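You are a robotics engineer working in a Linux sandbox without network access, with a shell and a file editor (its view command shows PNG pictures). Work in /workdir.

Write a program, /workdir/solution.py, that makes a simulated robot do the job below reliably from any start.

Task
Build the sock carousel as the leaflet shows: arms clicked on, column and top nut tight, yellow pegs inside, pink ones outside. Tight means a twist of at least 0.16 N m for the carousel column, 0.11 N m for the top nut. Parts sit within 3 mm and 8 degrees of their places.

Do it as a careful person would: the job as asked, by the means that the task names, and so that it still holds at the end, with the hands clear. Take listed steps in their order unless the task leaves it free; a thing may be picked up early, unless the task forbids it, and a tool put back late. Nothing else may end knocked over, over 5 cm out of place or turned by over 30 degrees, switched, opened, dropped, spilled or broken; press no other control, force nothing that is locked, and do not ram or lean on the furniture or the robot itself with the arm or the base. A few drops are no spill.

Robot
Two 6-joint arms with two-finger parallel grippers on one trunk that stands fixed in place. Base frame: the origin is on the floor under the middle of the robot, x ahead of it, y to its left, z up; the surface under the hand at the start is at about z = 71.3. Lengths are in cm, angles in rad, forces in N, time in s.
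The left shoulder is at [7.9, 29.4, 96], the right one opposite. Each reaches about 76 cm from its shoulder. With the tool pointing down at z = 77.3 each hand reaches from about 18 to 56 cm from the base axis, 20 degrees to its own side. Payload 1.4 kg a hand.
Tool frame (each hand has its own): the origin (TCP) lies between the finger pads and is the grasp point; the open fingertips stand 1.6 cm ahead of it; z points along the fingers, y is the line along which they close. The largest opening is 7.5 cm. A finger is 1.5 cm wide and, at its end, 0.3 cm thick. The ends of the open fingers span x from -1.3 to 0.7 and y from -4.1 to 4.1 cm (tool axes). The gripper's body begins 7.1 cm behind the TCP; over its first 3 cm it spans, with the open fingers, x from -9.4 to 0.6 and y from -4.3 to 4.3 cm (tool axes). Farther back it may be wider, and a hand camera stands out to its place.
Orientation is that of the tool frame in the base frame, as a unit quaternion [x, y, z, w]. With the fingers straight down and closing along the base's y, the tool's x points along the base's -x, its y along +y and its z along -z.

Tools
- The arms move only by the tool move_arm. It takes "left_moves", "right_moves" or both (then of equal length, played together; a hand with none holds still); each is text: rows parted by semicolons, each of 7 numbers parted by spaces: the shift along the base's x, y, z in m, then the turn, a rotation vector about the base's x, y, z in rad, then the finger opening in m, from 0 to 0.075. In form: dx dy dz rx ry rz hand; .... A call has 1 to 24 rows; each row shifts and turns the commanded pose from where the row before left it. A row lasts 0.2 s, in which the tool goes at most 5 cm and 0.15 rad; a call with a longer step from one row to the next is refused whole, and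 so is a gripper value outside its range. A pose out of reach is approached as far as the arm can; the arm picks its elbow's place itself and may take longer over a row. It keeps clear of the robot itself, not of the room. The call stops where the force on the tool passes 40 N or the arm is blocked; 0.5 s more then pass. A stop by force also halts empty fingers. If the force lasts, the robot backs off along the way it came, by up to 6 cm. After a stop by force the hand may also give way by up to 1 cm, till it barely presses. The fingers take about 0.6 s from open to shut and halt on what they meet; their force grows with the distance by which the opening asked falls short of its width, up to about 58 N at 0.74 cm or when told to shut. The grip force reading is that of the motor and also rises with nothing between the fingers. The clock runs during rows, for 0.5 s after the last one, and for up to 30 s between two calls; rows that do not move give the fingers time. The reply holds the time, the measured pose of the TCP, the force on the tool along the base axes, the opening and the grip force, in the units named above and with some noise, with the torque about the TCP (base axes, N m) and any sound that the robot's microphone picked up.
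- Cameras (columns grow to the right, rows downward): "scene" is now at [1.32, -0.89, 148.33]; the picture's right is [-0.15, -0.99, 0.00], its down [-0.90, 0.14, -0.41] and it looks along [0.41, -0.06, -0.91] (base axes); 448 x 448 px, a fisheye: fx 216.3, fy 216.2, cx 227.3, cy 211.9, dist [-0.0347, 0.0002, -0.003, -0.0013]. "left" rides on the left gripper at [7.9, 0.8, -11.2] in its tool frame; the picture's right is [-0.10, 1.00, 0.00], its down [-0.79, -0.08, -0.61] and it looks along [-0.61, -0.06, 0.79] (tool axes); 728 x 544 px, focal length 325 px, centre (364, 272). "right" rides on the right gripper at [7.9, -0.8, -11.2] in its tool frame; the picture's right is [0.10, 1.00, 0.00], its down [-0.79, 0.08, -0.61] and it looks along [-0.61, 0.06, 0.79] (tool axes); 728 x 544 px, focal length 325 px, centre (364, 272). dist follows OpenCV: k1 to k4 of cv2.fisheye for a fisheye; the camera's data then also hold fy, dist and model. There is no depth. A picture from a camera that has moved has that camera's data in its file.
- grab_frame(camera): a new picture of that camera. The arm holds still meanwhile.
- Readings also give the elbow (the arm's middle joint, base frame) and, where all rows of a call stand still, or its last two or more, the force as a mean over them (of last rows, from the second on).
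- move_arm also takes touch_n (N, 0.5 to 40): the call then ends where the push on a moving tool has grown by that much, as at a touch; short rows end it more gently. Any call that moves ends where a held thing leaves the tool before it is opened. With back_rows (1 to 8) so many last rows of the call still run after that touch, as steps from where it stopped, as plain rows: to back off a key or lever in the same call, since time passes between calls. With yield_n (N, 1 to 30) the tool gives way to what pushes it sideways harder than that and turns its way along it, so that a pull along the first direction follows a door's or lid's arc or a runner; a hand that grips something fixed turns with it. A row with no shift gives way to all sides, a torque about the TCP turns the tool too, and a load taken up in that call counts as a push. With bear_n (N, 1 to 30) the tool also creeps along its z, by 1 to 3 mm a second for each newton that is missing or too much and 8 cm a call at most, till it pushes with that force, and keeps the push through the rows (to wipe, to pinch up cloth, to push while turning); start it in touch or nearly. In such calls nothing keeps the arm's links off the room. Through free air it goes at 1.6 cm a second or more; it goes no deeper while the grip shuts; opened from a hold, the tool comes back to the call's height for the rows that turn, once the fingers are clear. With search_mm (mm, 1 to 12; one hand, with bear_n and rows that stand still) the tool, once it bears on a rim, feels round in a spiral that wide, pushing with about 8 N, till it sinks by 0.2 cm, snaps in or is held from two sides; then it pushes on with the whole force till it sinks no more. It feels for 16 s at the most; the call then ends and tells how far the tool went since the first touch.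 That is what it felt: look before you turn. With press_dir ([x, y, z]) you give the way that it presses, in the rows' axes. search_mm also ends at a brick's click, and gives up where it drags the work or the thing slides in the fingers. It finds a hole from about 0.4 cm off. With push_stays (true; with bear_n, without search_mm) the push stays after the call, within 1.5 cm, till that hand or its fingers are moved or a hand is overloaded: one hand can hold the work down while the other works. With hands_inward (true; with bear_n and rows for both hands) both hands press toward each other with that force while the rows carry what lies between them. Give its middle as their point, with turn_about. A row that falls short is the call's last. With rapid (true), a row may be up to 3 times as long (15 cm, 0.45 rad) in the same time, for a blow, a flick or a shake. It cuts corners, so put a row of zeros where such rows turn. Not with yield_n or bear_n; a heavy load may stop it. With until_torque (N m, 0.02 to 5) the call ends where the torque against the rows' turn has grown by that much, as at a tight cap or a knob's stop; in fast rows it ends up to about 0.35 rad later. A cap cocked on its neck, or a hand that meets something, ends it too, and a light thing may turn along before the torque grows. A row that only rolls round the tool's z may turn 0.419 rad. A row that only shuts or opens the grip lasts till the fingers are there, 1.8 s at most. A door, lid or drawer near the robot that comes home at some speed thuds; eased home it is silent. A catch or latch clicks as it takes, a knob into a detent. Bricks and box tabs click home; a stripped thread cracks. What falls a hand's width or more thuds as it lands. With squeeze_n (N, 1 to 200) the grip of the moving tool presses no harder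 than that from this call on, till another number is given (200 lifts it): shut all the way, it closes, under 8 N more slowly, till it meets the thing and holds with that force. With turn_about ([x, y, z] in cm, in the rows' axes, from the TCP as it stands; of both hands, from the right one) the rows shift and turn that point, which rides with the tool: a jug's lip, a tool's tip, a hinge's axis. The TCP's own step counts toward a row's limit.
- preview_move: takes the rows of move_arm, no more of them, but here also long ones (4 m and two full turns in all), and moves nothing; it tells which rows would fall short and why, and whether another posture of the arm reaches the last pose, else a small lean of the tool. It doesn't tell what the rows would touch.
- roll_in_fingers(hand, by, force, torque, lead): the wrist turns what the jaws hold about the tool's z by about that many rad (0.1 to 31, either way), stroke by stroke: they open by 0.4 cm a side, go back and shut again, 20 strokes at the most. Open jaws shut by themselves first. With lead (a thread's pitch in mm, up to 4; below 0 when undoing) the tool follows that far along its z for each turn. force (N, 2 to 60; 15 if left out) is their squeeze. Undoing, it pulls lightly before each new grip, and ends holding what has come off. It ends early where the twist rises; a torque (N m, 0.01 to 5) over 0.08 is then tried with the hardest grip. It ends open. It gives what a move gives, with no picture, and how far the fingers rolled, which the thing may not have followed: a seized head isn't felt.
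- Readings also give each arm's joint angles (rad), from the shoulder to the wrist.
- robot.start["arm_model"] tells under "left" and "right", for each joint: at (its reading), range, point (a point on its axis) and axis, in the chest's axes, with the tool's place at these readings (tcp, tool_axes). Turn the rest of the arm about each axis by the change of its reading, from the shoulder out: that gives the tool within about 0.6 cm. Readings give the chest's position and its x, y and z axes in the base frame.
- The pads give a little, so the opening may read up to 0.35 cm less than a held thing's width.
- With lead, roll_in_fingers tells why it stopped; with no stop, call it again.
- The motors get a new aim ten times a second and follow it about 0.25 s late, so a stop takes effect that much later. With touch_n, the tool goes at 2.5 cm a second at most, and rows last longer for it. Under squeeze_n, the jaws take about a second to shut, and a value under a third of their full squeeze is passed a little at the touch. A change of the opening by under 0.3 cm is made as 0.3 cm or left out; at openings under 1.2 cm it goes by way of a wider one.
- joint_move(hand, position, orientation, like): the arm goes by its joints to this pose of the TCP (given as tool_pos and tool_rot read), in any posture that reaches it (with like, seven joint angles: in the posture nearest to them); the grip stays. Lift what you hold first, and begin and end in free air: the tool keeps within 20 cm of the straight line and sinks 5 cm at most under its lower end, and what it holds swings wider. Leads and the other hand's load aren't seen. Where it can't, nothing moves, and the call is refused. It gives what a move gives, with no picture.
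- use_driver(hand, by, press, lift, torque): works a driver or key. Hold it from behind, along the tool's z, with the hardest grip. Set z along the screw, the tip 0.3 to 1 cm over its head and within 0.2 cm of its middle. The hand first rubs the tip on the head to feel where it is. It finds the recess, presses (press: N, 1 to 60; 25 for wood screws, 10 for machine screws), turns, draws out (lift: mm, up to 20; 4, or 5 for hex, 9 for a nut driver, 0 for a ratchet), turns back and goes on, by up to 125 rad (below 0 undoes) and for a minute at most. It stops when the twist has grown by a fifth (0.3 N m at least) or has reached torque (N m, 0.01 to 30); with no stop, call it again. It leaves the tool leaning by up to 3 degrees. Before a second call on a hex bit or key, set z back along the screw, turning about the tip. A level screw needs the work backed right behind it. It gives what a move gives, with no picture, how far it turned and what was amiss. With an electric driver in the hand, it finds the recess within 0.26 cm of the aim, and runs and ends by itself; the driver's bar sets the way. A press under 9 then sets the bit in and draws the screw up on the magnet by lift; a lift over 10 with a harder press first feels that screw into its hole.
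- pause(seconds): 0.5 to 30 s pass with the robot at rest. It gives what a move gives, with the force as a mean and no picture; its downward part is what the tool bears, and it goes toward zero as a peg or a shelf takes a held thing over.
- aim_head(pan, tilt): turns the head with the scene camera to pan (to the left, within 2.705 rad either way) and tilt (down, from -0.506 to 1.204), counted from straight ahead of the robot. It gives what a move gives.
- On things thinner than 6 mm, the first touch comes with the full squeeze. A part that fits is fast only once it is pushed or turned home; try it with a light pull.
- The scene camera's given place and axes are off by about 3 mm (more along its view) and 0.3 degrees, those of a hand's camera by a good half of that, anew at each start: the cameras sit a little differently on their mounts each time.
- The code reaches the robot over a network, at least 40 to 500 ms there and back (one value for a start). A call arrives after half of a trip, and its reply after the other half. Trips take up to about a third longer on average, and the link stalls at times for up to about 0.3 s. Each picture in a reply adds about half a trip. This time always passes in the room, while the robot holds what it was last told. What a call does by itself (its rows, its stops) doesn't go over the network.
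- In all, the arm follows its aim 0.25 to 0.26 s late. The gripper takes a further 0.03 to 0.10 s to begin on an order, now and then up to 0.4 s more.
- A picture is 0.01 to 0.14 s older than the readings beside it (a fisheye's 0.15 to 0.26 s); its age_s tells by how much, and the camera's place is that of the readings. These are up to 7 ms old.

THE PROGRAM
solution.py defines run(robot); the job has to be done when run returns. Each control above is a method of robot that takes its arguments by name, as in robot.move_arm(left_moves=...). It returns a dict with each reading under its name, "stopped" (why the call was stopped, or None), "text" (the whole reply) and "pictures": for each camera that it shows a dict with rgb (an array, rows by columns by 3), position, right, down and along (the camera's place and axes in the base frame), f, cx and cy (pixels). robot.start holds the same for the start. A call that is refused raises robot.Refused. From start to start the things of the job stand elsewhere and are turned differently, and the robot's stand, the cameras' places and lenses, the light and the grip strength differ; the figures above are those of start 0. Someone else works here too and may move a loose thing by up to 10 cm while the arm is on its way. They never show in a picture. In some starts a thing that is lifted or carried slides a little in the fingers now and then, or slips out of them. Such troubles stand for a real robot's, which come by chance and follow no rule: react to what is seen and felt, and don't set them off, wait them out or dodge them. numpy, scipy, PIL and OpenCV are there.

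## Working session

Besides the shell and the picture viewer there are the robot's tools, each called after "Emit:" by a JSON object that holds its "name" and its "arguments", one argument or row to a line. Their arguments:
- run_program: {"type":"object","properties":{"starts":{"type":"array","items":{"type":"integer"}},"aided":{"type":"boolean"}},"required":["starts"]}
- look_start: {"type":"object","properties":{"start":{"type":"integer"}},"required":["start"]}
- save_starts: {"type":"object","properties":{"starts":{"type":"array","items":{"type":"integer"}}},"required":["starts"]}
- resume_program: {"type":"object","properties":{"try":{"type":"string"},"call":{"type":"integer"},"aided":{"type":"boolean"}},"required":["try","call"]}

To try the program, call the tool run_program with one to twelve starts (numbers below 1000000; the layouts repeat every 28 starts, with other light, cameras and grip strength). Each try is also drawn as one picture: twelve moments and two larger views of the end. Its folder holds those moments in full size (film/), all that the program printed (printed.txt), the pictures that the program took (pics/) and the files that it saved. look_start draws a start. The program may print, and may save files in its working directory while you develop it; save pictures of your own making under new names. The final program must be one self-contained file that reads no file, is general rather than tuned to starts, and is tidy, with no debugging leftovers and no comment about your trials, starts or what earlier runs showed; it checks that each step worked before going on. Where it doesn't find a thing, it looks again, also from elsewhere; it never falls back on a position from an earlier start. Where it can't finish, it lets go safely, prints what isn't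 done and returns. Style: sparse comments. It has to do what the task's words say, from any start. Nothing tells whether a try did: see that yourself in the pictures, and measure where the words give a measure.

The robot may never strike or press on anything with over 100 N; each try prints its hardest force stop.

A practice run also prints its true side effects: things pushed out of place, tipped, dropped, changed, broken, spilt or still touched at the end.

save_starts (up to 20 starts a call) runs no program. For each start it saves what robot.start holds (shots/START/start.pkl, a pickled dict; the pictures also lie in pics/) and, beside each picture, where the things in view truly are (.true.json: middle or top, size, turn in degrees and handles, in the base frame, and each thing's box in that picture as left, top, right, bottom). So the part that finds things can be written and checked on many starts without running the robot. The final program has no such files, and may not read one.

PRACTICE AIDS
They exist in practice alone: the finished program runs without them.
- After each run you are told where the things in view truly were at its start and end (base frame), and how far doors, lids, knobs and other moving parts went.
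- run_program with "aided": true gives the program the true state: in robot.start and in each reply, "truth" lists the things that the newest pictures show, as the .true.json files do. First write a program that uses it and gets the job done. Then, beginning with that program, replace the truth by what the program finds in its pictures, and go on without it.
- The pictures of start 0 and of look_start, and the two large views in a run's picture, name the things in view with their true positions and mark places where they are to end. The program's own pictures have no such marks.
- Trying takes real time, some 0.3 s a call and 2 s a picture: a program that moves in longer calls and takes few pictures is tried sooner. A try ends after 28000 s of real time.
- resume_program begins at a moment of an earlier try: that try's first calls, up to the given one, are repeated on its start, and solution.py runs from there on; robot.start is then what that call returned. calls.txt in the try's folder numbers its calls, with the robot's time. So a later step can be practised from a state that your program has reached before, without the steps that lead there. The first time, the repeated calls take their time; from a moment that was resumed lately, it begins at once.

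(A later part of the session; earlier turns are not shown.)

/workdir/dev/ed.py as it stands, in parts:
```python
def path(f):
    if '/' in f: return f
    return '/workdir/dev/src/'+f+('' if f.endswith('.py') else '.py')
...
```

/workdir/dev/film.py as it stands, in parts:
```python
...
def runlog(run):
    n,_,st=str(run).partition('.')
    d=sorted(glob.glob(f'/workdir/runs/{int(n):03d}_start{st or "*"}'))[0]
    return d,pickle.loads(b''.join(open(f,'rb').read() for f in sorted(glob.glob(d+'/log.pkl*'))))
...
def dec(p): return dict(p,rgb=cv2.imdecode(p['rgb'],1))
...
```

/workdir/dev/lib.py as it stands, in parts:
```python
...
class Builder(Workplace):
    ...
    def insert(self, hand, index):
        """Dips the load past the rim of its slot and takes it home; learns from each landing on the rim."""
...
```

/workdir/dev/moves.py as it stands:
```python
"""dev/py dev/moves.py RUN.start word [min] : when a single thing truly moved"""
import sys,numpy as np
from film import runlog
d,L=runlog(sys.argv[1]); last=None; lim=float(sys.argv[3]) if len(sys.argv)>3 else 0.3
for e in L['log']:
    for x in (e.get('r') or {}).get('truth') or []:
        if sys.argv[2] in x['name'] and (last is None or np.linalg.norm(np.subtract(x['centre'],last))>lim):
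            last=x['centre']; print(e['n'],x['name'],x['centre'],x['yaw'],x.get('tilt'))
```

Emit:
{"name": "run_program", "arguments": {
  "starts": [175,176,177,178,179,180,181,182,183,184,185,186],
  "aided": true
}}

```text
start 175: the program ran to its end; ended at 1740 s after 1045 calls; force stops 0; side effects: none; picture: runs/098_start175/film.png
truly, at the start (base frame, cm): weighted carousel foot middle [36.9, 9.7, 75.8], turned -64.0 degrees; carousel hub middle [59.1, 3.0, 75.1], turned -53.0 degrees; carousel arm middle [36.1, -6.7, 74.5], turned -49.0 degrees; carousel arm middle [33.6, -9.8, 74.5], turned 137.0 degrees; carousel arm middle [44.3, -5.6, 74.5], turned -48.0 degrees; carousel arm middle [50.7, -2.9, 74.5], turned -40.0 degrees; yellow sock peg middle [47.4, -14.7, 76.0], turned 51.0 degrees; yellow sock peg middle [53.1, -24.0, 76.6], turned -145.0 degrees; yellow sock peg middle [62.9, -6.0, 76.6], turned 48.0 degrees; yellow sock peg middle [41.3, -14.1, 76.6], turned -18.0 degrees; pink sock peg middle [56.7, 9.3, 76.6], turned -54.0 degrees; pink sock peg middle [64.1, -24.3, 76.6], turned 108.0 degrees; pink sock peg middle [48.1, -25.2, 76.6], turned -1.0 degrees; pink sock peg middle [18.8, 6.9, 76.6], turned -45.0 degrees; carousel column middle [50.2, 15.6, 75.6], turned 94.0 degrees; top nut middle [72.0, -8.5, 75.0], turned 165.0 degrees
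truly, at the end (base frame, cm): weighted carousel foot middle [36.8, 9.7, 75.8], turned -65.0 degrees; carousel hub middle [36.9, 9.8, 85.8], turned 32.0 degrees; carousel arm middle [41.8, 13.0, 86.4], turned 34.0 degrees; carousel arm middle [31.8, 6.6, 86.4], turned -148.0 degrees; carousel arm middle [40.0, 4.7, 86.4], turned -58.0 degrees; carousel arm middle [33.6, 14.8, 86.4], turned 123.0 degrees; yellow sock peg middle [33.6, 14.8, 85.6], turned 120.0 degrees; yellow sock peg middle [41.8, 13.1, 85.6], turned -148.0 degrees; yellow sock peg middle [40.0, 4.7, 85.6], turned 121.0 degrees; yellow sock peg middle [31.8, 6.6, 85.6], turned 31.0 degrees; pink sock peg middle [31.6, 17.9, 85.6], turned 123.0 degrees; pink sock peg middle [28.7, 4.7, 85.6], turned 32.0 degrees; pink sock peg middle [44.9, 15.1, 85.6], turned 33.0 degrees; carousel column middle [36.8, 9.7, 82.1], turned 116.0 degrees; top nut middle [36.8, 9.7, 88.0], turned 174.0 degrees; winch leaflet middle [25.4, 63.5, 88.7], turned -45.0 degrees
Trying again: the column is not held as it should be
Trying again: there is nothing to turn
Trying again: the pink peg does not come in line

start 176: the program ran to its end; ended at 1254 s after 805 calls; force stops 0; side effects: none; picture: runs/098_start176/film.png
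truly, at the start (base frame, cm): weighted carousel foot middle [41.0, -8.5, 75.8], turned -105.0 degrees; carousel hub middle [54.4, -37.5, 75.1], turned 36.0 degrees; carousel arm middle [36.8, -55.8, 74.5], turned -95.0 degrees; carousel arm middle [34.6, -30.2, 74.5], turned 87.0 degrees; carousel arm middle [40.1, -33.4, 74.5], turned -76.0 degrees; carousel arm middle [44.9, -30.0, 74.5], turned -92.0 degrees; yellow sock peg middle [31.2, -58.0, 76.6], turned 165.0 degrees; yellow sock peg middle [32.1, -22.3, 76.6], turned 131.0 degrees; yellow sock peg middle [55.7, -54.8, 76.6], turned 125.0 degrees; pink sock peg middle [55.3, -30.0, 76.6], turned -100.0 degrees; pink sock peg middle [29.5, -27.9, 76.6], turned 163.0 degrees; pink sock peg middle [28.2, -35.2, 76.6], turned 62.0 degrees; pink sock peg middle [47.0, -20.4, 76.6], turned 174.0 degrees; carousel column middle [56.0, -20.0, 75.6], turned -90.0 degrees; top nut middle [44.6, -55.0, 75.0], turned -51.0 degrees; peg block middle [37.5, -44.5, 75.2], turned -90.0 degrees
truly, at the end (base frame, cm): weighted carousel foot middle [41.0, -8.5, 75.8], turned -106.0 degrees; carousel hub middle [40.9, -8.5, 85.8], turned 4.0 degrees; carousel arm middle [41.3, -14.5, 86.4], turned -87.0 degrees; carousel arm middle [46.9, -8.1, 86.4], turned 4.0 degrees; carousel arm middle [35.0, -8.9, 86.4], turned -177.0 degrees; carousel arm middle [40.5, -2.5, 86.4], turned 94.0 degrees; yellow sock peg middle [40.5, -2.6, 85.6], turned 94.0 degrees; yellow sock peg middle [46.9, -8.1, 85.6], turned -177.0 degrees; yellow sock peg middle [35.0, -8.9, 85.6], turned 2.0 degrees; yellow sock peg middle [41.3, -14.5, 85.6], turned 93.0 degrees; pink sock peg middle [50.6, -7.8, 85.6], turned -176.0 degrees; pink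 sock peg middle [40.3, 1.1, 85.6], turned 93.0 degrees; pink sock peg middle [31.3, -9.0, 85.6], turned -177.0 degrees; pink sock peg middle [41.5, -18.1, 85.6], turned -87.0 degrees; carousel column middle [41.0, -8.5, 82.1], turned 155.0 degrees; top nut middle [41.0, -8.5, 88.0], turned 46.0 degrees
Trying again: the yellow peg is not where it was

start 177: the program ran to its end; ended at 1457 s after 946 calls; force stops 0; side effects: none; picture: runs/098_start177/film.png
truly, at the start (base frame, cm): weighted carousel foot middle [38.4, 6.6, 75.8], turned -110.0 degrees; carousel hub middle [47.4, -26.9, 75.1], turned -98.0 degrees; carousel arm middle [23.8, -11.9, 74.5], turned -73.0 degrees; carousel arm middle [29.3, -12.9, 74.5], turned -93.0 degrees; carousel arm middle [35.2, -17.5, 74.5], turned -100.0 degrees; carousel arm middle [39.9, -15.0, 74.5], turned -92.0 degrees; yellow sock peg middle [49.3, -38.6, 76.6], turned -94.0 degrees; yellow sock peg middle [34.9, -37.9, 76.6], turned -95.0 degrees; yellow sock peg middle [25.4, -19.9, 76.6], turned 44.0 degrees; yellow sock peg middle [23.4, 8.4, 76.6], turned -92.0 degrees; pink sock peg middle [25.8, 1.7, 76.6], turned -21.0 degrees; pink sock peg middle [31.8, -43.0, 76.6], turned -9.0 degrees; pink sock peg middle [32.8, -4.8, 76.6], turned 124.0 degrees; pink sock peg middle [41.5, -39.0, 76.6], turned 180.0 degrees; carousel column middle [48.6, -7.7, 75.6], turned -127.0 degrees; top nut middle [59.0, -40.3, 75.0], turned 29.0 degrees
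truly, at the end (base frame, cm): weighted carousel foot middle [38.4, 6.6, 75.8], turned -110.0 degrees; carousel hub middle [38.4, 6.7, 85.8], turned -101.0 degrees; carousel arm middle [44.2, 5.4, 86.4], turned -13.0 degrees; carousel arm middle [32.5, 7.8, 86.4], turned 169.0 degrees; carousel arm middle [37.3, 0.8, 86.4], turned -100.0 degrees; carousel arm middle [39.5, 12.5, 86.4], turned 79.0 degrees; yellow sock peg middle [32.5, 7.8, 85.6], turned -11.0 degrees; yellow sock peg middle [37.3, 0.8, 85.6], turned -99.0 degrees; yellow sock peg middle [44.2, 5.4, 85.6], turned -12.0 degrees; yellow sock peg middle [39.5, 12.5, 85.6], turned 78.0 degrees; pink sock peg middle [47.8, 4.5, 85.6], turned -12.0 degrees; pink sock peg middle [40.2, 16.1, 85.6], turned -101.0 degrees; pink sock peg middle [28.9, 8.5, 85.6], turned 168.0 degrees; carousel column middle [38.4, 6.6, 82.1], turned 160.0 degrees; top nut middle [38.4, 6.6, 88.0], turned 89.0 degrees; peg block middle [32.5, -29.5, 75.2], turned -90.0 degrees

start 178: the program ran to its end; ended at 1319 s after 869 calls; force stops 0; side effects: none; picture: runs/098_start178/film.png
truly, at the start (base frame, cm): weighted carousel foot middle [39.4, 8.0, 75.8], turned -93.0 degrees; carousel hub middle [46.6, -19.7, 75.1], turned 74.0 degrees; carousel arm middle [28.4, 4.2, 74.5], turned -100.0 degrees; carousel arm middle [20.4, -10.3, 74.5], turned -92.0 degrees; carousel arm middle [28.3, -14.2, 74.5], turned -179.0 degrees; carousel arm middle [39.0, -18.5, 74.5], turned -90.0 degrees; yellow sock peg middle [44.8, -33.7, 76.6], turned -51.0 degrees; yellow sock peg middle [24.9, -19.9, 76.6], turned 56.0 degrees; yellow sock peg middle [49.7, -35.2, 76.6], turned -15.0 degrees;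 yellow sock peg middle [34.3, -2.8, 76.6], turned -39.0 degrees; pink sock peg middle [22.4, -37.6, 76.6], turned -57.0 degrees; pink sock peg middle [33.8, -37.3, 76.6], turned 131.0 degrees; pink sock peg middle [24.7, -5.7, 76.6], turned -107.0 degrees; pink sock peg middle [41.3, -8.4, 76.6], turned 63.0 degrees; carousel column middle [48.1, -7.4, 75.6], turned 98.0 degrees; top nut middle [60.6, -38.9, 75.0], turned 106.0 degrees
truly, at the end (base frame, cm): weighted carousel foot middle [39.4, 8.0, 75.8], turned -93.0 degrees; carousel hub middle [39.4, 8.0, 85.8], turned -88.0 degrees; carousel arm middle [45.3, 8.3, 86.4], turned 4.0 degrees; carousel arm middle [33.4, 7.8, 86.4], turned -179.0 degrees; carousel arm middle [39.5, 2.0, 86.4], turned -89.0 degrees; carousel arm middle [39.1, 14.0, 86.4], turned 94.0 degrees; yellow sock peg middle [33.4, 7.8, 85.6], turned -180.0 degrees; yellow sock peg middle [39.0, 14.0, 85.6], turned -86.0 degrees; yellow sock peg middle [45.3, 8.3, 85.6], turned -176.0 degrees; yellow sock peg middle [39.5, 2.1, 85.6], turned 92.0 degrees; pink sock peg middle [39.6, -1.6, 85.6], turned -90.0 degrees; pink sock peg middle [29.8, 7.8, 85.6], turned -178.0 degrees; pink sock peg middle [49.0, 8.6, 85.6], turned 3.0 degrees; pink sock peg middle [38.8, 17.6, 85.6], turned -85.0 degrees; carousel column middle [39.4, 8.0, 82.1], turned 81.0 degrees; top nut middle [39.4, 8.0, 88.0], turned 147.0 degrees

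start 179: the program ran to its end; ended at 1617 s after 984 calls; force stops 0; side effects: none; picture: runs/098_start179/film.png
truly, at the start (base frame, cm): weighted carousel foot middle [26.4, 16.9, 75.8], turned -35.0 degrees; carousel hub middle [70.5, -4.0, 75.1], turned -40.0 degrees; carousel arm middle [25.4, -1.4, 74.5], turned -43.0 degrees; carousel arm middle [33.6, 1.6, 74.5], turned -31.0 degrees; carousel arm middle [44.6, 6.6, 74.5], turned -47.0 degrees; carousel arm middle [38.8, 23.6, 74.5], turned -33.0 degrees; yellow sock peg middle [40.7, -2.7, 76.6], turned 0.0 degrees; yellow sock peg middle [46.0, -22.4, 76.6], turned 103.0 degrees; yellow sock peg middle [55.0, -11.3, 76.6], turned 58.0 degrees; pink sock peg middle [48.8, -18.0, 76.6], turned 118.0 degrees; pink sock peg middle [61.5, -1.0, 76.6], turned -108.0 degrees; pink sock peg middle [39.1, 14.1, 76.6], turned 63.0 degrees; carousel column middle [49.6, 14.6, 75.6], turned -11.0 degrees; top nut middle [57.2, 2.9, 75.0], turned -121.0 degrees; sock middle [38.8, -56.7, 71.8], its own corners (two of the hem, then the upper outer ends) [[56.5, -49.3, 72.2], [35.9, -48.2, 71.5], [23.4, -69.5, 71.6], [30.7, -72.9, 71.7]], the middle of its top edge [42.7, -53.3, 71.5], 100% lying open; carousel leaflet middle [55.4, 28.5, 87.3], turned -45.0 degrees
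truly, at the end (base frame, cm): weighted carousel foot middle [28.7, 17.1, 75.8], turned -35.0 degrees; carousel hub middle [28.7, 17.1, 85.8], turned -56.0 degrees; carousel arm middle [33.7, 20.4, 86.4], turned 34.0 degrees; carousel arm middle [32.2, 12.2, 86.4], turned -54.0 degrees; carousel arm middle [25.3, 22.0, 86.4], turned 125.0 degrees; carousel arm middle [23.8, 13.7, 86.4], turned -145.0 degrees; yellow sock peg middle [32.2, 12.3, 85.6], turned -53.0 degrees; yellow sock peg middle [23.9, 13.7, 85.6], turned -146.0 degrees; yellow sock peg middle [33.6, 20.4, 85.6], turned -151.0 degrees; yellow sock peg middle [25.3, 22.0, 85.6], turned -54.0 degrees; pink sock peg middle [23.2, 25.0, 85.6], turned 125.0 degrees; pink sock peg middle [36.7, 22.5, 85.6], turned 33.0 degrees; pink sock peg middle [34.4, 9.3, 85.6], turned 126.0 degrees; pink sock peg middle [20.8, 11.6, 85.6], turned 35.0 degrees; carousel column middle [28.7, 17.1, 82.1], turned 62.0 degrees; top nut middle [28.7, 17.1, 88.0], turned -113.0 degrees

start 180: the program ran to its end; ended at 1479 s after 937 calls; force stops 0; side effects: none; picture: runs/098_start180/film.png
truly, at the start (base frame, cm): weighted carousel foot middle [31.2, 19.4, 75.8], turned -52.0 degrees; carousel hub middle [56.7, 4.2, 75.1], turned -25.0 degrees; carousel arm middle [34.8, -3.0, 74.5], turned -32.0 degrees; carousel arm middle [61.6, -22.4, 74.5], turned 156.0 degrees; carousel arm middle [40.6, 2.2, 74.5], turned -38.0 degrees; carousel arm middle [46.5, 2.2, 74.5], turned -44.0 degrees; yellow sock peg middle [61.5, -11.7, 76.6], turned -99.0 degrees; yellow sock peg middle [48.9, -5.6, 76.6], turned -93.0 degrees; yellow sock peg middle [71.9, 3.7, 76.6], turned -62.0 degrees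; yellow sock peg middle [44.1, -5.0, 76.6], turned -125.0 degrees; pink sock peg middle [22.8, 4.0, 76.6], turned 27.0 degrees; pink sock peg middle [48.6, 8.4, 76.6], turned -110.0 degrees; pink sock peg middle [45.9, 13.8, 76.6], turned 20.0 degrees; pink sock peg middle [24.9, 8.7, 76.6], turned -132.0 degrees; carousel column middle [51.1, 12.7, 79.9], turned 133.0 degrees; top nut middle [64.4, -2.6, 75.0], turned 66.0 degrees
truly, at the end (base frame, cm): weighted carousel foot middle [31.2, 19.4, 75.8], turned -53.0 degrees; carousel hub middle [31.2, 19.4, 85.8], turned 63.0 degrees; carousel arm middle [25.9, 22.2, 86.4], turned 153.0 degrees; carousel arm middle [36.5, 16.7, 86.4], turned -28.0 degrees; carousel arm middle [33.8, 24.8, 86.4], turned 65.0 degrees; carousel arm middle [28.5, 14.1, 86.4], turned -117.0 degrees; yellow sock peg middle [33.8, 24.8, 85.6], turned -114.0 degrees; yellow sock peg middle [36.5, 16.7, 85.6], turned -28.0 degrees; yellow sock peg middle [25.9, 22.1, 85.6], turned -28.0 degrees; yellow sock peg middle [28.6, 14.1, 85.6], turned -117.0 degrees; pink sock peg middle [22.7, 23.9, 85.6], turned -24.0 degrees; pink sock peg middle [35.3, 28.1, 85.6], turned 65.0 degrees; pink sock peg middle [39.8, 15.0, 85.6], turned -28.0 degrees; pink sock peg middle [26.9, 10.8, 85.6], turned -116.0 degrees; carousel column middle [31.2, 19.4, 82.1], turned 63.0 degrees; top nut middle [31.2, 19.4, 88.0], turned 96.0 degrees

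start 181: the program ran to its end; ended at 1642 s after 895 calls; force stops 0; side effects: none; picture: runs/098_start181/film.png
truly, at the start (base frame, cm): weighted carousel foot middle [28.0, 23.6, 75.8], turned -50.0 degrees; carousel hub middle [52.8, 8.1, 75.1], turned -39.0 degrees; carousel arm middle [27.5, 6.3, 74.5], turned -39.0 degrees; carousel arm middle [60.9, -11.0, 74.5], turned 12.0 degrees; carousel arm middle [38.9, 0.2, 74.5], turned -43.0 degrees; carousel arm middle [42.0, 7.1, 74.5], turned -44.0 degrees; yellow sock peg middle [48.9, 2.9, 76.6], turned 14.0 degrees; yellow sock peg middle [47.9, -21.2, 76.6], turned -40.0 degrees; yellow sock peg middle [40.7, -19.1, 76.6], turned 25.0 degrees; yellow sock peg middle [33.2, 12.2, 76.6], turned 35.0 degrees; pink sock peg middle [33.7, 5.9, 76.6], turned -164.0 degrees; pink sock peg middle [26.6, -3.1, 76.6], turned -32.0 degrees; pink sock peg middle [56.2, 2.8, 76.6], turned -169.0 degrees; pink sock peg middle [71.2, 4.2, 76.6], turned 65.0 degrees; carousel column middle [42.7, 16.1, 75.6], turned 107.0 degrees; top nut middle [64.5, -1.9, 75.0], turned -46.0 degrees
truly, at the end (base frame, cm): weighted carousel foot middle [28.1, 23.6, 75.8], turned -49.0 degrees; carousel hub middle [28.1, 23.6, 85.8], turned -49.0 degrees; carousel arm middle [23.6, 19.7, 86.4], turned -139.0 degrees; carousel arm middle [24.2, 28.1, 86.4], turned 132.0 degrees; carousel arm middle [32.7, 27.5, 86.4], turned 40.0 degrees; carousel arm middle [32.1, 19.1, 86.4], turned -49.0 degrees; yellow sock peg middle [32.7, 27.5, 85.6], turned 38.0 degrees; yellow sock peg middle [24.2, 28.0, 85.6], turned -48.0 degrees; yellow sock peg middle [23.7, 19.7, 85.6], turned 41.0 degrees; yellow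 sock peg middle [32.1, 19.1, 85.6], turned -49.0 degrees; pink sock peg middle [34.5, 16.3, 85.6], turned 131.0 degrees; pink sock peg middle [20.9, 17.3, 85.6], turned -139.0 degrees; pink sock peg middle [21.7, 30.8, 85.6], turned 132.0 degrees; pink sock peg middle [35.5, 29.8, 85.6], turned 43.0 degrees; carousel column middle [28.1, 23.6, 82.1], turned -101.0 degrees; top nut middle [28.1, 23.6, 88.0], turned -25.0 degrees

start 182: the program ran to its end; ended at 1335 s after 843 calls; force stops 0; side effects: none; picture: runs/098_start182/film.png
truly, at the start (base frame, cm): weighted carousel foot middle [46.6, 6.4, 75.8], turned -81.0 degrees; carousel hub middle [58.1, -21.3, 75.1], turned 166.0 degrees; carousel arm middle [35.7, -16.8, 74.5], turned -92.0 degrees; carousel arm middle [40.9, -15.4, 74.5], turned -99.0 degrees; carousel arm middle [45.4, -17.0, 74.5], turned -86.0 degrees; carousel arm middle [49.7, -16.5, 74.5], turned -82.0 degrees; yellow sock peg middle [55.5, -46.3, 76.6], turned 5.0 degrees; yellow sock peg middle [41.2, -42.5, 76.6], turned 136.0 degrees; yellow sock peg middle [33.1, -7.9, 76.6], turned -19.0 degrees; yellow sock peg middle [31.7, -16.7, 76.6], turned 178.0 degrees; pink sock peg middle [54.5, -29.5, 76.6], turned 105.0 degrees; pink sock peg middle [64.4, -42.4, 76.6], turned 50.0 degrees; pink sock peg middle [32.3, -1.7, 76.6], turned 60.0 degrees; pink sock peg middle [39.8, -7.3, 76.6], turned -169.0 degrees; carousel column middle [55.4, -7.4, 75.6], turned 8.0 degrees; top nut middle [73.6, -38.1, 75.0], turned 130.0 degrees
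truly, at the end (base frame, cm): weighted carousel foot middle [46.6, 6.4, 75.8], turned -81.0 degrees; carousel hub middle [46.6, 6.4, 85.8], turned -123.0 degrees; carousel arm middle [49.9, 11.4, 86.4], turned 56.0 degrees; carousel arm middle [41.6, 9.7, 86.4], turned 146.0 degrees; carousel arm middle [43.3, 1.4, 86.4], turned -125.0 degrees; carousel arm middle [51.6, 3.1, 86.4], turned -33.0 degrees; yellow sock peg middle [51.6, 3.1, 85.6], turned -33.0 degrees; yellow sock peg middle [41.7, 9.7, 85.6], turned 145.0 degrees; yellow sock peg middle [49.9, 11.3, 85.6], turned -122.0 degrees; yellow sock peg middle [43.3, 1.5, 85.6], turned -125.0 degrees; pink sock peg middle [41.2, -1.6, 85.6], turned -124.0 degrees; pink sock peg middle [52.0, 14.4, 85.6], turned 57.0 degrees; pink sock peg middle [38.6, 11.7, 85.6], turned 146.0 degrees; pink sock peg middle [54.7, 1.1, 85.6], turned 146.0 degrees; carousel column middle [46.6, 6.4, 82.1], turned 180.0 degrees; top nut middle [46.6, 6.4, 88.0], turned 140.0 degrees
Trying again: the pink peg is not where it was

start 183: the program ran to its end; ended at 1676 s after 1152 calls; force stops 0; side effects: none; picture: runs/098_start183/film.png
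truly, at the start (base frame, cm): weighted carousel foot middle [35.2, 22.9, 75.8], turned -81.0 degrees; carousel hub middle [60.0, 6.7, 75.1], turned -46.0 degrees; carousel arm middle [41.5, -8.6, 74.5], turned -107.0 degrees; carousel arm middle [36.4, 4.2, 74.5], turned 127.0 degrees; carousel arm middle [47.4, 0.7, 74.5], turned 130.0 degrees; carousel arm middle [49.4, 7.0, 74.5], turned -47.0 degrees; yellow sock peg middle [47.4, 15.5, 76.6], turned -94.0 degrees; yellow sock peg middle [57.0, 15.4, 76.6], turned 11.0 degrees; yellow sock peg middle [62.1, -11.2, 76.6], turned 179.0 degrees; yellow sock peg middle [54.7, 11.1, 76.6], turned -52.0 degrees; pink sock peg middle [61.2, -20.8, 76.6], turned 35.0 degrees; pink sock peg middle [54.9, -22.9, 76.6], turned -23.0 degrees; pink sock peg middle [50.7, -19.8, 76.6], turned 146.0 degrees; pink sock peg middle [29.2, 3.7, 76.6], turned -154.0 degrees; carousel column middle [71.0, -7.6, 75.6], turned 81.0 degrees; top nut middle [65.4, 1.0, 75.0], turned 125.0 degrees
truly, at the end (base frame, cm): weighted carousel foot middle [35.2, 22.9, 75.8], turned -82.0 degrees; carousel hub middle [35.2, 23.0, 85.8], turned 40.0 degrees; carousel arm middle [31.6, 27.7, 86.4], turned 127.0 degrees; carousel arm middle [39.1, 18.4, 86.4], turned -49.0 degrees; carousel arm middle [30.7, 19.1, 86.4], turned -139.0 degrees; carousel arm middle [39.9, 26.7, 86.4], turned 38.0 degrees; yellow sock peg middle [30.7, 19.1, 85.6], turned 43.0 degrees; yellow sock peg middle [31.6, 27.7, 85.6], turned 126.0 degrees; yellow sock peg middle [39.9, 26.7, 85.6], turned -142.0 degrees; yellow sock peg middle [39.1, 18.5, 85.6], turned -48.0 degrees; pink sock peg middle [42.8, 28.9, 85.6], turned 37.0 degrees; pink sock peg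 middle [41.6, 15.8, 85.6], turned 131.0 degrees; pink sock peg middle [27.9, 16.7, 85.6], turned -138.0 degrees; pink sock peg middle [29.4, 30.6, 85.6], turned -54.0 degrees; carousel column middle [35.2, 22.9, 82.1], turned -119.0 degrees; top nut middle [35.2, 22.9, 88.0], turned 105.0 degrees
Trying again: the hub is not held as it should be
Trying again: the arm is not where it was
Trying again: the arm does not click
Trying again: the arm does not click
Trying again: the arm is not where it was
Trying again: the arm is not where it was
Trying again: the arm is not where it was
Trying again: the arm is not where it was
Trying again: the arm is not where it was
Trying again: the arm is not where it was
Trying again: the arm is not where it was
Trying again: the arm is not where it was
Trying again: the arm is not where it was
Trying again: the arm does not click

start 184: the program ran to its end; ended at 1470 s after 868 calls; force stops 0; side effects: none; picture: runs/098_start184/film.png
truly, at the start (base frame, cm): weighted carousel foot middle [34.1, 19.3, 75.8], turned -40.0 degrees; carousel hub middle [66.0, -17.7, 75.1], turned 162.0 degrees; carousel arm middle [29.0, -6.2, 74.5], turned 125.0 degrees; carousel arm middle [43.3, -3.0, 74.5], turned 165.0 degrees; carousel arm middle [60.2, 0.8, 74.5], turned 26.0 degrees; carousel arm middle [44.0, 5.2, 74.5], turned -51.0 degrees; yellow sock peg middle [59.9, -13.6, 76.6], turned 132.0 degrees; yellow sock peg middle [39.7, -8.8, 76.6], turned -60.0 degrees; yellow sock peg middle [49.9, 10.7, 76.6], turned -27.0 degrees; yellow sock peg middle [53.5, 13.4, 76.6], turned -44.0 degrees; pink sock peg middle [35.6, -3.6, 76.6], turned 68.0 degrees; pink sock peg middle [35.0, 3.2, 76.6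], turned 143.0 degrees; pink sock peg middle [66.0, -1.0, 76.6], turned 70.0 degrees; pink sock peg middle [44.2, 14.8, 76.6], turned -118.0 degrees; carousel column middle [23.0, 6.6, 75.6], turned 139.0 degrees; top nut middle [73.9, -7.9, 75.0], turned -27.0 degrees
truly, at the end (base frame, cm): weighted carousel foot middle [34.0, 19.3, 75.8], turned -40.0 degrees; carousel hub middle [34.0, 19.3, 85.8], turned -28.0 degrees; carousel arm middle [31.2, 14.1, 86.4], turned -119.0 degrees; carousel arm middle [39.3, 16.5, 86.4], turned -28.0 degrees; carousel arm middle [28.7, 22.1, 86.4], turned 153.0 degrees; carousel arm middle [36.9, 24.6, 86.4], turned 61.0 degrees; yellow sock peg middle [39.3, 16.5, 85.6], turned -28.0 degrees; yellow sock peg middle [31.2, 14.1, 85.6], turned 62.0 degrees; yellow sock peg middle [28.7, 22.1, 85.6], turned 152.0 degrees; yellow sock peg middle [36.9, 24.6, 85.6], turned 61.0 degrees; pink sock peg middle [42.5, 14.8, 85.6], turned 152.0 degrees; pink sock peg middle [38.7, 27.8, 85.6], turned -119.0 degrees; pink sock peg middle [25.5, 23.8, 85.6], turned 153.0 degrees; pink sock peg middle [29.4, 10.9, 85.6], turned -118.0 degrees; carousel column middle [34.0, 19.3, 82.1], turned -168.0 degrees; top nut middle [34.0, 19.3, 88.0], turned 9.0 degrees
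Trying again: the pink peg is held too much askew

start 185: the program ran to its end; ended at 1297 s after 777 calls; force stops 0; side effects: none; picture: runs/098_start185/film.png
truly, at the start (base frame, cm): weighted carousel foot middle [34.3, -4.1, 75.8], turned -78.0 degrees; carousel hub middle [26.1, -52.7, 75.1], turned -47.0 degrees; carousel arm middle [19.7, -22.3, 74.5], turned 93.0 degrees; carousel arm middle [24.0, -24.7, 74.5], turned -96.0 degrees; carousel arm middle [30.3, -20.8, 74.5], turned -79.0 degrees; carousel arm middle [15.0, -51.9, 74.5], turned -159.0 degrees; yellow sock peg middle [43.0, -37.6, 76.6], turned -106.0 degrees; yellow sock peg middle [38.1, -39.3, 76.6], turned 163.0 degrees; yellow sock peg middle [21.1, -2.5, 76.6], turned 67.0 degrees; yellow sock peg middle [52.4, -51.8, 76.6], turned 14.0 degrees; pink sock peg middle [18.2, -30.5, 76.6], turned -177.0 degrees; pink sock peg middle [53.3, -47.8, 76.6], turned -28.0 degrees; pink sock peg middle [34.8, -33.4, 76.6], turned -172.0 degrees; pink sock peg middle [32.9, -50.9, 76.6], turned 12.0 degrees; carousel column middle [41.0, -19.6, 75.6], turned -36.0 degrees; top nut middle [42.5, -31.1, 75.0], turned -97.0 degrees
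truly, at the end (base frame, cm): weighted carousel foot middle [34.3, -4.1, 75.8], turned -78.0 degrees; carousel hub middle [34.2, -4.1, 85.8], turned -134.0 degrees; carousel arm middle [15.6, -18.0, 74.5], turned 95.0 degrees; carousel arm middle [29.8, -0.1, 86.4], turned 138.0 degrees; carousel arm middle [30.1, -8.5, 86.4], turned -133.0 degrees; carousel arm middle [38.3, 0.2, 86.4], turned 47.0 degrees; yellow sock peg middle [43.0, -37.6, 76.6], turned -106.0 degrees; yellow sock peg middle [38.1, -39.3, 76.6], turned 163.0 degrees; yellow sock peg middle [27.3, -62.1, 76.7], turned 90.0 degrees; yellow sock peg middle [52.4, -51.8, 76.6], turned 14.0 degrees; pink sock peg middle [18.2, -30.5, 76.6], turned -177.0 degrees; pink sock peg middle [53.3, -47.8, 76.6], turned -28.0 degrees; pink sock peg middle [34.8, -33.4, 76.6], turned -172.0 degrees; pink sock peg middle [32.9, -50.9, 76.6], turned 12.0 degrees; carousel column middle [34.3, -4.1, 82.1], turned -132.0 degrees; top nut middle [42.5, -31.1, 75.0], turned -97.0 degrees
Trying again: the column does not go in
Trying again: the arm is not to be seen
Trying again: the arm is not to be seen
Trying again: the arm is not to be seen
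Trying again: no hand can take hold of the arm
Trying again: no hand can take hold of the arm
Trying again: the arm is not to be seen
Trying again: no hand can take hold of the arm
Trying again: no hand can take hold of the arm
Trying again: no hand can take hold of the arm
Trying again: no hand can take hold of the arm
Trying again: no hand can take hold of the arm
Trying again: no hand can take hold of the arm
Trying again: no hand can take hold of the arm
Trying again: no hand can take hold of the arm
Traceback (most recent call last):
  File "solution.py", line 3153, in run
    W.build()
    ~~~~~~~^^
  File "solution.py", line 2925, in build
    if self.attempt(self.next_step):
       ~~~~~~~~~~~~^^^^^^^^^^^^^^^^
  File "solution.py", line 2894, in attempt
    raise Trouble('too many setbacks')
<run_path>.Trouble: too many setbacks

start 186: the program ran to its end; ended at 1421 s after 892 calls; force stops 0; side effects: none; picture: runs/098_start186/film.png
truly, at the start (base frame, cm): weighted carousel foot middle [28.0, 24.0, 75.8], turned -109.0 degrees; carousel hub middle [55.3, -15.0, 75.1], turned -74.0 degrees; carousel arm middle [30.2, -4.7, 74.5], turned 0.0 degrees; carousel arm middle [33.6, 1.3, 74.5], turned -44.0 degrees; carousel arm middle [38.8, 3.6, 74.5], turned -41.0 degrees; carousel arm middle [38.7, 12.3, 74.5], turned -56.0 degrees; yellow sock peg middle [61.9, -1.9, 76.6], turned -108.0 degrees; yellow sock peg middle [35.7, -10.4, 76.6], turned 140.0 degrees; yellow sock peg middle [46.1, 2.0, 76.6], turned -149.0 degrees; yellow sock peg middle [44.3, 14.9, 76.6], turned -130.0 degrees; pink sock peg middle [24.2, 1.7, 76.6], turned 67.0 degrees; pink sock peg middle [53.9, -23.5, 76.6], turned 68.0 degrees; pink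 sock peg middle [33.4, 10.5, 76.6], turned -56.0 degrees; pink sock peg middle [46.4, 11.4, 76.6], turned 42.0 degrees; carousel column middle [54.0, 5.1, 75.6], turned -2.0 degrees; top nut middle [68.0, -4.7, 75.0], turned -13.0 degrees
truly, at the end (base frame, cm): weighted carousel foot middle [27.9, 24.0, 75.8], turned -109.0 degrees; carousel hub middle [27.9, 24.0, 85.8], turned -86.0 degrees; carousel arm middle [33.9, 24.4, 86.4], turned 3.0 degrees; carousel arm middle [22.0, 23.5, 86.4], turned -175.0 degrees; carousel arm middle [28.3, 18.0, 86.4], turned -87.0 degrees; carousel arm middle [27.5, 30.0, 86.4], turned 94.0 degrees; yellow sock peg middle [33.8, 24.4, 85.6], turned 3.0 degrees; yellow sock peg middle [22.0, 23.6, 85.6], turned 6.0 degrees; yellow sock peg middle [28.3, 18.1, 85.6], turned 93.0 degrees; yellow sock peg middle [27.5, 29.9, 85.6], turned -85.0 degrees; pink sock peg middle [18.3, 23.2, 85.6], turned 4.0 degrees; pink sock peg middle [28.5, 14.4, 85.6], turned -88.0 degrees; pink sock peg middle [37.6, 24.6, 85.6], turned 3.0 degrees; pink sock peg middle [27.3, 33.6, 85.6], turned 94.0 degrees; carousel column middle [27.9, 24.0, 82.1], turned 133.0 degrees; top nut middle [27.9, 24.0, 88.0], turned 2.0 degrees
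Trying again: the nut is not where it was
Trying again: the fingers do not get round the nut
Trying again: the nut is not where it was
```

```bash
cd /workdir; grep -E "move |TROUBLE|confirm|== state" runs/098_start185/trace.txt | cut -c1-170 | head -80; dev/py dev/moves.py 98.185 arm 2>&1 | cut -c1-200 | head -30
```

```text
== state 43 t=92 cpu=19 []
[43] move yellow peg 6.99 right [0.] [0.82] [1.98] None [21.89 -2.64 76.65]
[45] confirm yellow peg 0.96 50.13 0.96 1.00 [ 0.04  0.02 -0.23  0.    0.    0.01] [ 0.   -0.   -0.01]
[47] confirm yellow peg 0.93 55.52 0.96 1.00 [ 0.07  0.06  0.04  0.   -0.   -0.01] [-0.02  0.01  0.04]
== state 65 t=122 cpu=23 []
[65] move column 2.41 right [1.31] [0.86] [2.85] 0 [ 41.84 -19.77  75.65]
[67] confirm column 0.81 163.97 0.97 1.00 [ 0.04  0.02 -0.07  0.   -0.   -0.  ] [ 0.  0. -0.]
[69] confirm column 0.85 182.52 0.96 1.00 [-0.09  0.13  0.05  0.   -0.    0.  ] [-0.02 -0.    0.05]
[191] TROUBLE the column does not go in 
[207] move column 2.15 right [1.19] [0.7] [2.85] 0 [ 44.89 -19.02  75.61]
[209] confirm column 0.83 165.25 0.97 1.00 [ 0.03  0.06 -0.   -0.    0.   -0.  ] [ 0.   -0.   -0.01]
[212] confirm column 0.88 180.00 0.96 1.00 [ 0.02  0.   -0.04 -0.   -0.    0.  ] [ 0.   -0.01 -0.04]
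== state 238 t=319 cpu=44 [('column', 0)]
== state 308 t=438 cpu=45 [('column', 0)]
[308] move hub 0.88 right [0.35] [0.06] [5.8] 0 [ 26.95 -52.74  75.05]
[310] confirm hub 0.85 66.19 0.99 1.00 [ 0.07 -0.03 -0.03 -0.   -0.    0.07] [ 0. -0. -0.]
[313] confirm hub 0.88 69.85 0.99 1.00 [-0.05  0.07 -0.02  0.   -0.   -0.02] [ 0.02 -0.   -0.02]
== state 345 t=482 cpu=47 [('hub', 0)]
[345] move arm 2.39 right [0.17] [0.92] [1.8] 2 [ 15.83 -51.93  74.51]
[347] confirm arm 0.99 140.00 0.98 1.00 [ 0.15 -0.08 -0.07 -0.    0.    0.01] [ 0.01  0.   -0.01]
[349] confirm arm 0.99 178.00 0.97 1.00 [-0.1   0.05  0.02  0.   -0.   -0.  ] [-0.01 -0.    0.02]
== state 379 t=523 cpu=50 [('arm', 2)]
[379] move arm 2.52 right [0.17] [0.92] [1.8] 3 [ 24.74 -24.82  74.5 ]
[381] confirm arm 0.99 140.00 0.96 1.00 [-0.02  0.09  0.02 -0.   -0.   -0.  ] [ 0.    0.01 -0.01]
[384] confirm arm 0.98 178.00 0.98 1.00 [ 0.01 -0.02 -0.06 -0.    0.    0.  ] [ 0.    0.03 -0.06]
== state 414 t=562 cpu=53 [('arm', 3)]
[421] move arm 3.08 right [-0.26] [0.03] [1.8] 0 [ 31.05 -20.93  74.5 ]
[423] confirm arm 0.99 122.00 1.00 1.00 [ 0.06  0.03 -0.02  0.   -0.    0.  ] [ 0.   -0.   -0.01]
[425] confirm arm 0.99 120.00 1.00 0.91 [-0.1   0.01 -0.02  0.   -0.    0.  ] [ 0.   -0.01 -0.02]
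== state 451 t=608 cpu=59 [('arm', 0)]
[451] move arm 9.66 right [0.8] [0.32] [0.] None [ 20.43 -22.44  74.5 ]
[453] confirm arm 0.99 150.00 0.82 1.00 [-0.03  0.09 -0.01 -0.   -0.   -0.  ] [ 0. -0.  0.]
== state 458 t=625 cpu=63 [('arm', 0)]
[495] TROUBLE the arm is not to be seen 
[531] TROUBLE the arm is not to be seen 
[563] TROUBLE the arm is not to be seen 
[569] TROUBLE no hand can take hold of the arm 
[587] TROUBLE no hand can take hold of the arm 
[624] TROUBLE the arm is not to be seen 
[632] TROUBLE no hand can take hold of the arm 
[662] TROUBLE no hand can take hold of the arm 
[693] TROUBLE no hand can take hold of the arm 
[699] TROUBLE no hand can take hold of the arm 
[724] TROUBLE no hand can take hold of the arm 
[736] TROUBLE no hand can take hold of the arm 
[746] TROUBLE no hand can take hold of the arm 
[777] TROUBLE no hand can take hold of the arm 
1 carousel arm [19.7, -22.3, 74.5] 93.0 0
1 carousel arm [24.0, -24.7, 74.5] -96.0 0
1 carousel arm [30.3, -20.8, 74.5] -79.0 0
1 carousel arm [15.0, -51.9, 74.5] -159.0 0
2 carousel arm [19.7, -22.3, 74.5] 93.0 0
2 carousel arm [24.0, -24.7, 74.5] -96.0 0
2 carousel arm [30.3, -20.8, 74.5] -79.0 0
2 carousel arm [15.0, -51.9, 74.5] -159.0 0
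3 carousel arm [19.7, -22.3, 74.5] 93.0 0
3 carousel arm [24.0, -24.7, 74.5] -96.0 0
3 carousel arm [30.3, -20.8, 74.5] -79.0 0
3 carousel arm [15.0, -51.9, 74.5] -159.0 0
4 carousel arm [19.7, -22.3, 74.5] 93.0 0
4 carousel arm [24.0, -24.7, 74.5] -96.0 0
4 carousel arm [30.3, -20.8, 74.5] -79.0 0
4 carousel arm [15.0, -51.9, 74.5] -159.0 0
5 carousel arm [19.7, -22.3, 74.5] 93.0 0
5 carousel arm [24.0, -24.7, 74.5] -96.0 0
5 carousel arm [30.3, -20.8, 74.5] -79.0 0
5 carousel arm [15.0, -51.9, 74.5] -159.0 0
6 carousel arm [19.7, -22.3, 74.5] 93.0 0
6 carousel arm [24.0, -24.7, 74.5] -96.0 0
6 carousel arm [30.3, -20.8, 74.5] -79.0 0
6 carousel arm [15.0, -51.9, 74.5] -159.0 0
7 carousel arm [19.7, -22.3, 74.5] 93.0 0
7 carousel arm [24.0, -24.7, 74.5] -96.0 0
7 carousel arm [30.3, -20.8, 74.5] -79.0 0
7 carousel arm [15.0, -51.9, 74.5] -159.0 0
8 carousel arm [19.7, -22.3, 74.5] 93.0 0
8 carousel arm [24.0, -24.7, 74.5] -96.0 0
```

```bash
cd /workdir && grep -E "move (arm|hub)|TROUBLE|confirm arm" runs/098_start183/trace.txt | cut -c1-150 | head -80
```

```text
[225] move hub 1.12 left [0.52] [0.14] [5.8] 0 [59.84  6.99 75.05]
[238] TROUBLE the hub is not held as it should be 
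[253] move arm 3.55 left [0.35] [0.06] [1.] None [49.08  7.97 74.9 ]
[255] confirm arm 0.56 42.00 0.00 0.08 [-0.23 -0.02 -0.    0.    0.    0.01] [ 0. -0. -0.]
[255] TROUBLE the arm is not where it was 
[258] move hub 2.15 left [0.7] [0.24] [5.8] 0 [47.18 21.98 75.05]
[288] move arm 2.63 left [0.35] [0.96] [1.8] 2 [47.25  0.9  74.49]
[290] confirm arm 0.99 144.00 0.99 1.00 [-0.16  0.03 -0.1   0.    0.    0.  ] [ 0.   -0.   -0.01]
[292] confirm arm 0.99 176.00 0.99 1.00 [ 0.01  0.03 -0.07 -0.    0.    0.  ] [ 0.03 -0.04 -0.07]
[330] move arm 3.12 left [0.17] [0.02] [1.8] 0 [49.21  7.22 74.5 ]
[332] confirm arm 0.99 114.00 0.99 1.00 [-0.07 -0.05 -0.04  0.    0.    0.  ] [ 0. -0. -0.]
[334] confirm arm 0.99 130.00 0.98 1.00 [ 0.07 -0.11 -0.02  0.    0.   -0.  ] [ 0.01 -0.01 -0.02]
[362] move arm 3.78 left [0.7] [0.24] [1.8] 1 [41.42 -8.45 74.5 ]
[364] confirm arm 0.99 108.00 0.87 1.00 [-0.08 -0.18  0.01 -0.    0.   -0.  ] [0. 0. 0.]
[366] confirm arm 0.99 124.00 0.81 1.00 [-0.09  0.03 -0.16  0.   -0.   -0.  ] [-0.14 -0.42 -0.16]
[392] TROUBLE the arm does not click 
[406] move arm 3.19 right [0.8] [0.32] [1.8] 1 [42.81 12.13 74.5 ]
[411] confirm arm 0.99 102.00 0.58 1.00 [ 0.11  0.04 -0.02  0.    0.   -0.  ] [ 0.07  0.   -0.02]
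[413] confirm arm 0.99 124.00 0.52 1.00 [-0.14  0.03  0.02  0.    0.   -0.  ] [-0.07 -0.    0.02]
[455] TROUBLE the arm does not click 
[474] move arm 1.81 left [0.91] [0.41] [1.8] None [43.05 12.09 74.5 ]
[479] confirm arm 0.72 86.00 0.89 1.00 [ 4.28 -0.26 -0.08 -0.   -0.   -0.01] [ 0.15 -0.01 -0.03]
[479] TROUBLE the arm is not where it was 
[482] move arm 1.81 left [0.91] [0.41] [1.8] None [43.63 11.92 74.5 ]
[484] confirm arm 0.73 92.00 0.90 1.00 [ 3.28 -0.09 -0.01  0.    0.   -0.01] [ 0.14 -0.01 -0.03]
[484] TROUBLE the arm is not where it was 
[487] move arm 1.81 left [0.91] [0.41] [1.8] None [43.64 11.93 74.5 ]
[489] confirm arm 0.77 86.00 0.89 1.00 [ 3.68 -0.13  0.03  0.    0.   -0.  ] [-0.03  0.    0.  ]
[489] TROUBLE the arm is not where it was 
[492] move arm 1.81 left [0.91] [0.41] [1.8] None [43.68 11.91 74.5 ]
[494] confirm arm 0.75 86.00 0.90 1.00 [ 3.69 -0.   -0.09  0.    0.    0.  ] [-0.09  0.    0.02]
[494] TROUBLE the arm is not where it was 
[497] move arm 1.81 left [0.91] [0.41] [1.8] None [43.64 11.92 74.5 ]
[499] confirm arm 0.94 100.00 0.52 1.00 [ 0.13 -0.08  0.   -0.    0.   -3.14] [-0.01  0.    0.  ]
[499] TROUBLE the arm is not where it was 
[502] move arm 1.81 left [0.91] [0.41] [1.8] None [43.62 11.91 74.5 ]
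[504] confirm arm 0.79 86.00 0.90 1.00 [ 3.94 -0.11 -0.01  0.    0.   -0.01] [-0.01  0.    0.  ]
[504] TROUBLE the arm is not where it was 
[507] move arm 1.81 left [0.91] [0.41] [1.8] None [43.67 11.92 74.5 ]
[509] confirm arm 0.99 102.00 0.58 1.00 [-0.08 -0.   -0.09  0.   -0.    0.  ] [ 0.41 -0.02 -0.09]
[512] confirm arm 0.95 122.00 0.39 1.00 [ 0.06  0.14 -0.28 -0.   -0.    3.14] [ 1.64 -0.06 -0.28]
[512] TROUBLE the arm is not where it was 
[515] move arm 1.81 left [0.91] [0.41] [1.8] None [43.62 11.92 74.5 ]
[517] confirm arm 0.75 86.00 0.91 1.00 [ 3.91 -0.18 -0.1   0.    0.   -0.  ] [ 0.07 -0.   -0.01]
[517] TROUBLE the arm is not where it was 
[520] move arm 1.81 left [0.91] [0.41] [1.8] None [43.67 11.92 74.5 ]
[522] confirm arm 0.73 86.00 0.90 1.00 [ 3.76 -0.13 -0.04  0.    0.   -0.01] [ 0.15 -0.01 -0.03]
[522] TROUBLE the arm is not where it was 
[525] move arm 1.81 left [0.91] [0.41] [1.8] None [43.66 11.92 74.5 ]
[527] confirm arm 0.98 102.00 0.63 1.00 [-0.09 -0.16 -0.05 -0.    0.   -0.  ] [ 0.24 -0.01 -0.05]
[529] confirm arm 0.97 122.00 0.38 1.00 [ 0.    0.22 -0.25  0.    0.    0.  ] [ 1.52 -0.07 -0.25]
[544] move arm 3.13 left [0.] [0.] [1.8] 1 [45.97 -0.9  74.5 ]
[548] confirm arm 0.99 114.00 1.00 1.00 [-0.82 -0.02 -0.08  0.   -0.    0.03] [-0.   -0.01 -0.01]
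[552] confirm arm 0.99 138.00 0.99 1.00 [-0.08  0.04 -0.07 -0.   -0.   -0.  ] [-0.03 -0.05 -0.07]
[587] TROUBLE the arm does not click 
[604] move arm 1.59 left [0.8] [0.32] [1.8] None [42.51 12.05 74.5 ]
[608] confirm arm 0.99 100.00 0.60 1.00 [ 0.1  -0.03  0.07  0.   -0.   -0.  ] [-0.22  0.02  0.07]
[611] confirm arm 0.99 122.00 0.52 1.00 [-0.14  0.07 -0.3   0.    0.    0.  ] [ 1.17 -0.06 -0.3 ]
[627] move arm 3.03 left [0.17] [0.02] [1.8] 1 [49.46  0.18 74.5 ]
[630] confirm arm 0.99 110.00 0.99 1.00 [-0.24  0.15 -0.19 -0.    0.   -0.  ] [ 0.01  0.01 -0.02]
[633] confirm arm 0.99 132.00 0.99 1.00 [-0.19 -0.11  0.01  0.   -0.   -0.  ] [-0.01 -0.    0.01]
[674] move arm 7.22 left [0.52] [0.14] [1.8] None [36.27  4.37 74.48]
[676] confirm arm 0.99 108.00 0.77 1.00 [ 0.07 -0.21  0.12  0.   -0.   -0.  ] [-0.01  0.02  0.01]
[679] confirm arm 0.98 124.00 0.71 1.00 [-0.11  0.15 -0.2   0.    0.    0.  ] [ 0.22 -0.32 -0.2 ]
[697] move arm 3.35 left [0.17] [0.92] [1.8] 3 [40.29  0.89 74.5 ]
[699] confirm arm 0.99 142.00 1.00 1.00 [-0.2  -0.01 -0.09  0.    0.   -0.  ] [ 0.01 -0.01 -0.02]
[701] confirm arm 0.99 176.00 1.00 1.00 [-0.   -0.04 -0.02 -0.   -0.   -0.  ] [ 0.01 -0.01 -0.02]
```

```bash
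cd /workdir && cat dev/film.py | head -40; python3 - <<'E'
import sys; sys.path.insert(0,'dev')
from film import runlog,dec
import cv2,numpy as np
for run,calls,name in (('98.185',range(451,466),'a'),('98.183',[392,400,405,411,413,450,455,473,479,484,499,509,512,527],'b')):
    d,L=runlog(run); ims=[]
    for e in L['log']:
        if e['n'] in calls and 'r' in e:
            r=e['r']
            if name=='a': print(e['n'],e['kind'],r.get('right_tool_pos'),r.get('right_wrist_force'),[(t['centre'],t['yaw']) for t in r.get('truth') or [] if t['name']=='carousel arm' and t['centre'][2]<80])
            if e['kind']=='grab_frame':
                c=e['kw']['camera']; im=cv2.resize(dec(r['pictures'][c])['rgb'][...,::-1],(437,326),interpolation=cv2.INTER_AREA); cv2.putText(im,str(e['n']),(4,16),0,0.55,(0,255,255),2); ims.append(im)
    while len(ims)%4: ims.append(0*ims[0])
    cv2.imwrite('dev/%s.png'%name,np.vstack([np.hstack(ims[i:i+4]) for i in range(0,len(ims),4)]))
E
```

```text
"""python3 dev/film.py RUN 'call numbers' ncols scale box"""
import pickle,sys,cv2,numpy as np,glob
def runlog(run):
    n,_,st=str(run).partition('.')
    d=sorted(glob.glob(f'/workdir/runs/{int(n):03d}_start{st or "*"}'))[0]
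    return d,pickle.loads(b''.join(open(f,'rb').read() for f in sorted(glob.glob(d+'/log.pkl*'))))
def shots(L):
    for e in L['log']:
        for c,p in (e.get('r',{}).get('pictures') or {}).items(): yield e['n'],c,p,e
def dec(p): return dict(p,rgb=cv2.imdecode(p['rgb'],1))
if __name__=='__main__':
    d,L=runlog(sys.argv[1]); P=list(shots(L)); print([n for n,*_ in P])
    want=eval(sys.argv[2]); nc=int(sys.argv[3]); sc=float(sys.argv[4]); x0,y0,x1,y1=eval(sys.argv[5]) if len(sys.argv)>5 else (0,0,728,420)
    ims=[]
    for k,(n,c,p,e) in enumerate(P):
        if n in want or k-len(P) in want:
            im=dec(p)['rgb'][...,::-1]
            if im.shape[1]!=728: im=cv2.copyMakeBorder(im,0,96,0,280,0)
            im=cv2.resize(im[y0:y1,x0:x1],None,fx=sc,fy=sc,interpolation=cv2.INTER_CUBIC if sc>1 else cv2.INTER_AREA)
            cv2.putText(im,'%d %s'%(n,c[0]),(5,20),0,0.6,(0,255,255),2); ims.append(im)
    while len(ims)%nc: ims.append(np.zeros_like(ims[0]))
    cv2.imwrite('/workdir/dev/a.png',np.vstack([np.hstack(ims[i:i+nc]) for i in range(0,len(ims),nc)]))
451 grab_frame None None [([19.7, -22.3, 74.5], 93.0)]
452 move_arm [20.34, -22.7, 81.31] [0.4, 1.8, 1.5] [([19.7, -22.3, 74.5], 93.0)]
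453 grab_frame None None [([19.7, -22.3, 74.5], 93.0)]
454 move_arm [20.41, -22.67, 78.54] [-1.1, 0.4, 1.3] [([19.7, -22.3, 74.5], 93.0)]
455 move_arm [21.03, -22.67, 76.8] [-2.6, -0.9, 1.5] [([15.6, -18.0, 74.5], 95.0)]
456 move_arm [25.12, -18.49, 76.48] [-2.1, -0.6, 1.0] [([15.6, -18.0, 74.5], 95.0)]
457 move_arm [25.27, -18.45, 80.45] [-1.1, -0.4, -2.6] [([15.6, -18.0, 74.5], 95.0)]
458 grab_frame None None [([15.6, -18.0, 74.5], 95.0)]
459 move_arm [12.79, -47.23, 102.23] [-0.8, -0.3, -1.4] [([15.6, -18.0, 74.5], 95.0)]
460 grab_frame None None [([15.6, -18.0, 74.5], 95.0)]
461 joint_move [12.77, -47.13, 102.25] [0.2, -0.7, 0.3] [([15.6, -18.0, 74.5], 95.0)]
462 move_arm [30.0, -47.9, 87.36] [-0.9, 0.6, 1.0] [([15.6, -18.0, 74.5], 95.0)]
463 grab_frame None None [([15.6, -18.0, 74.5], 95.0)]
464 move_arm [20.12, -60.35, 91.07] [-0.9, 1.3, -1.9] [([15.6, -18.0, 74.5], 95.0)]
465 grab_frame None None [([15.6, -18.0, 74.5], 95.0)]
```

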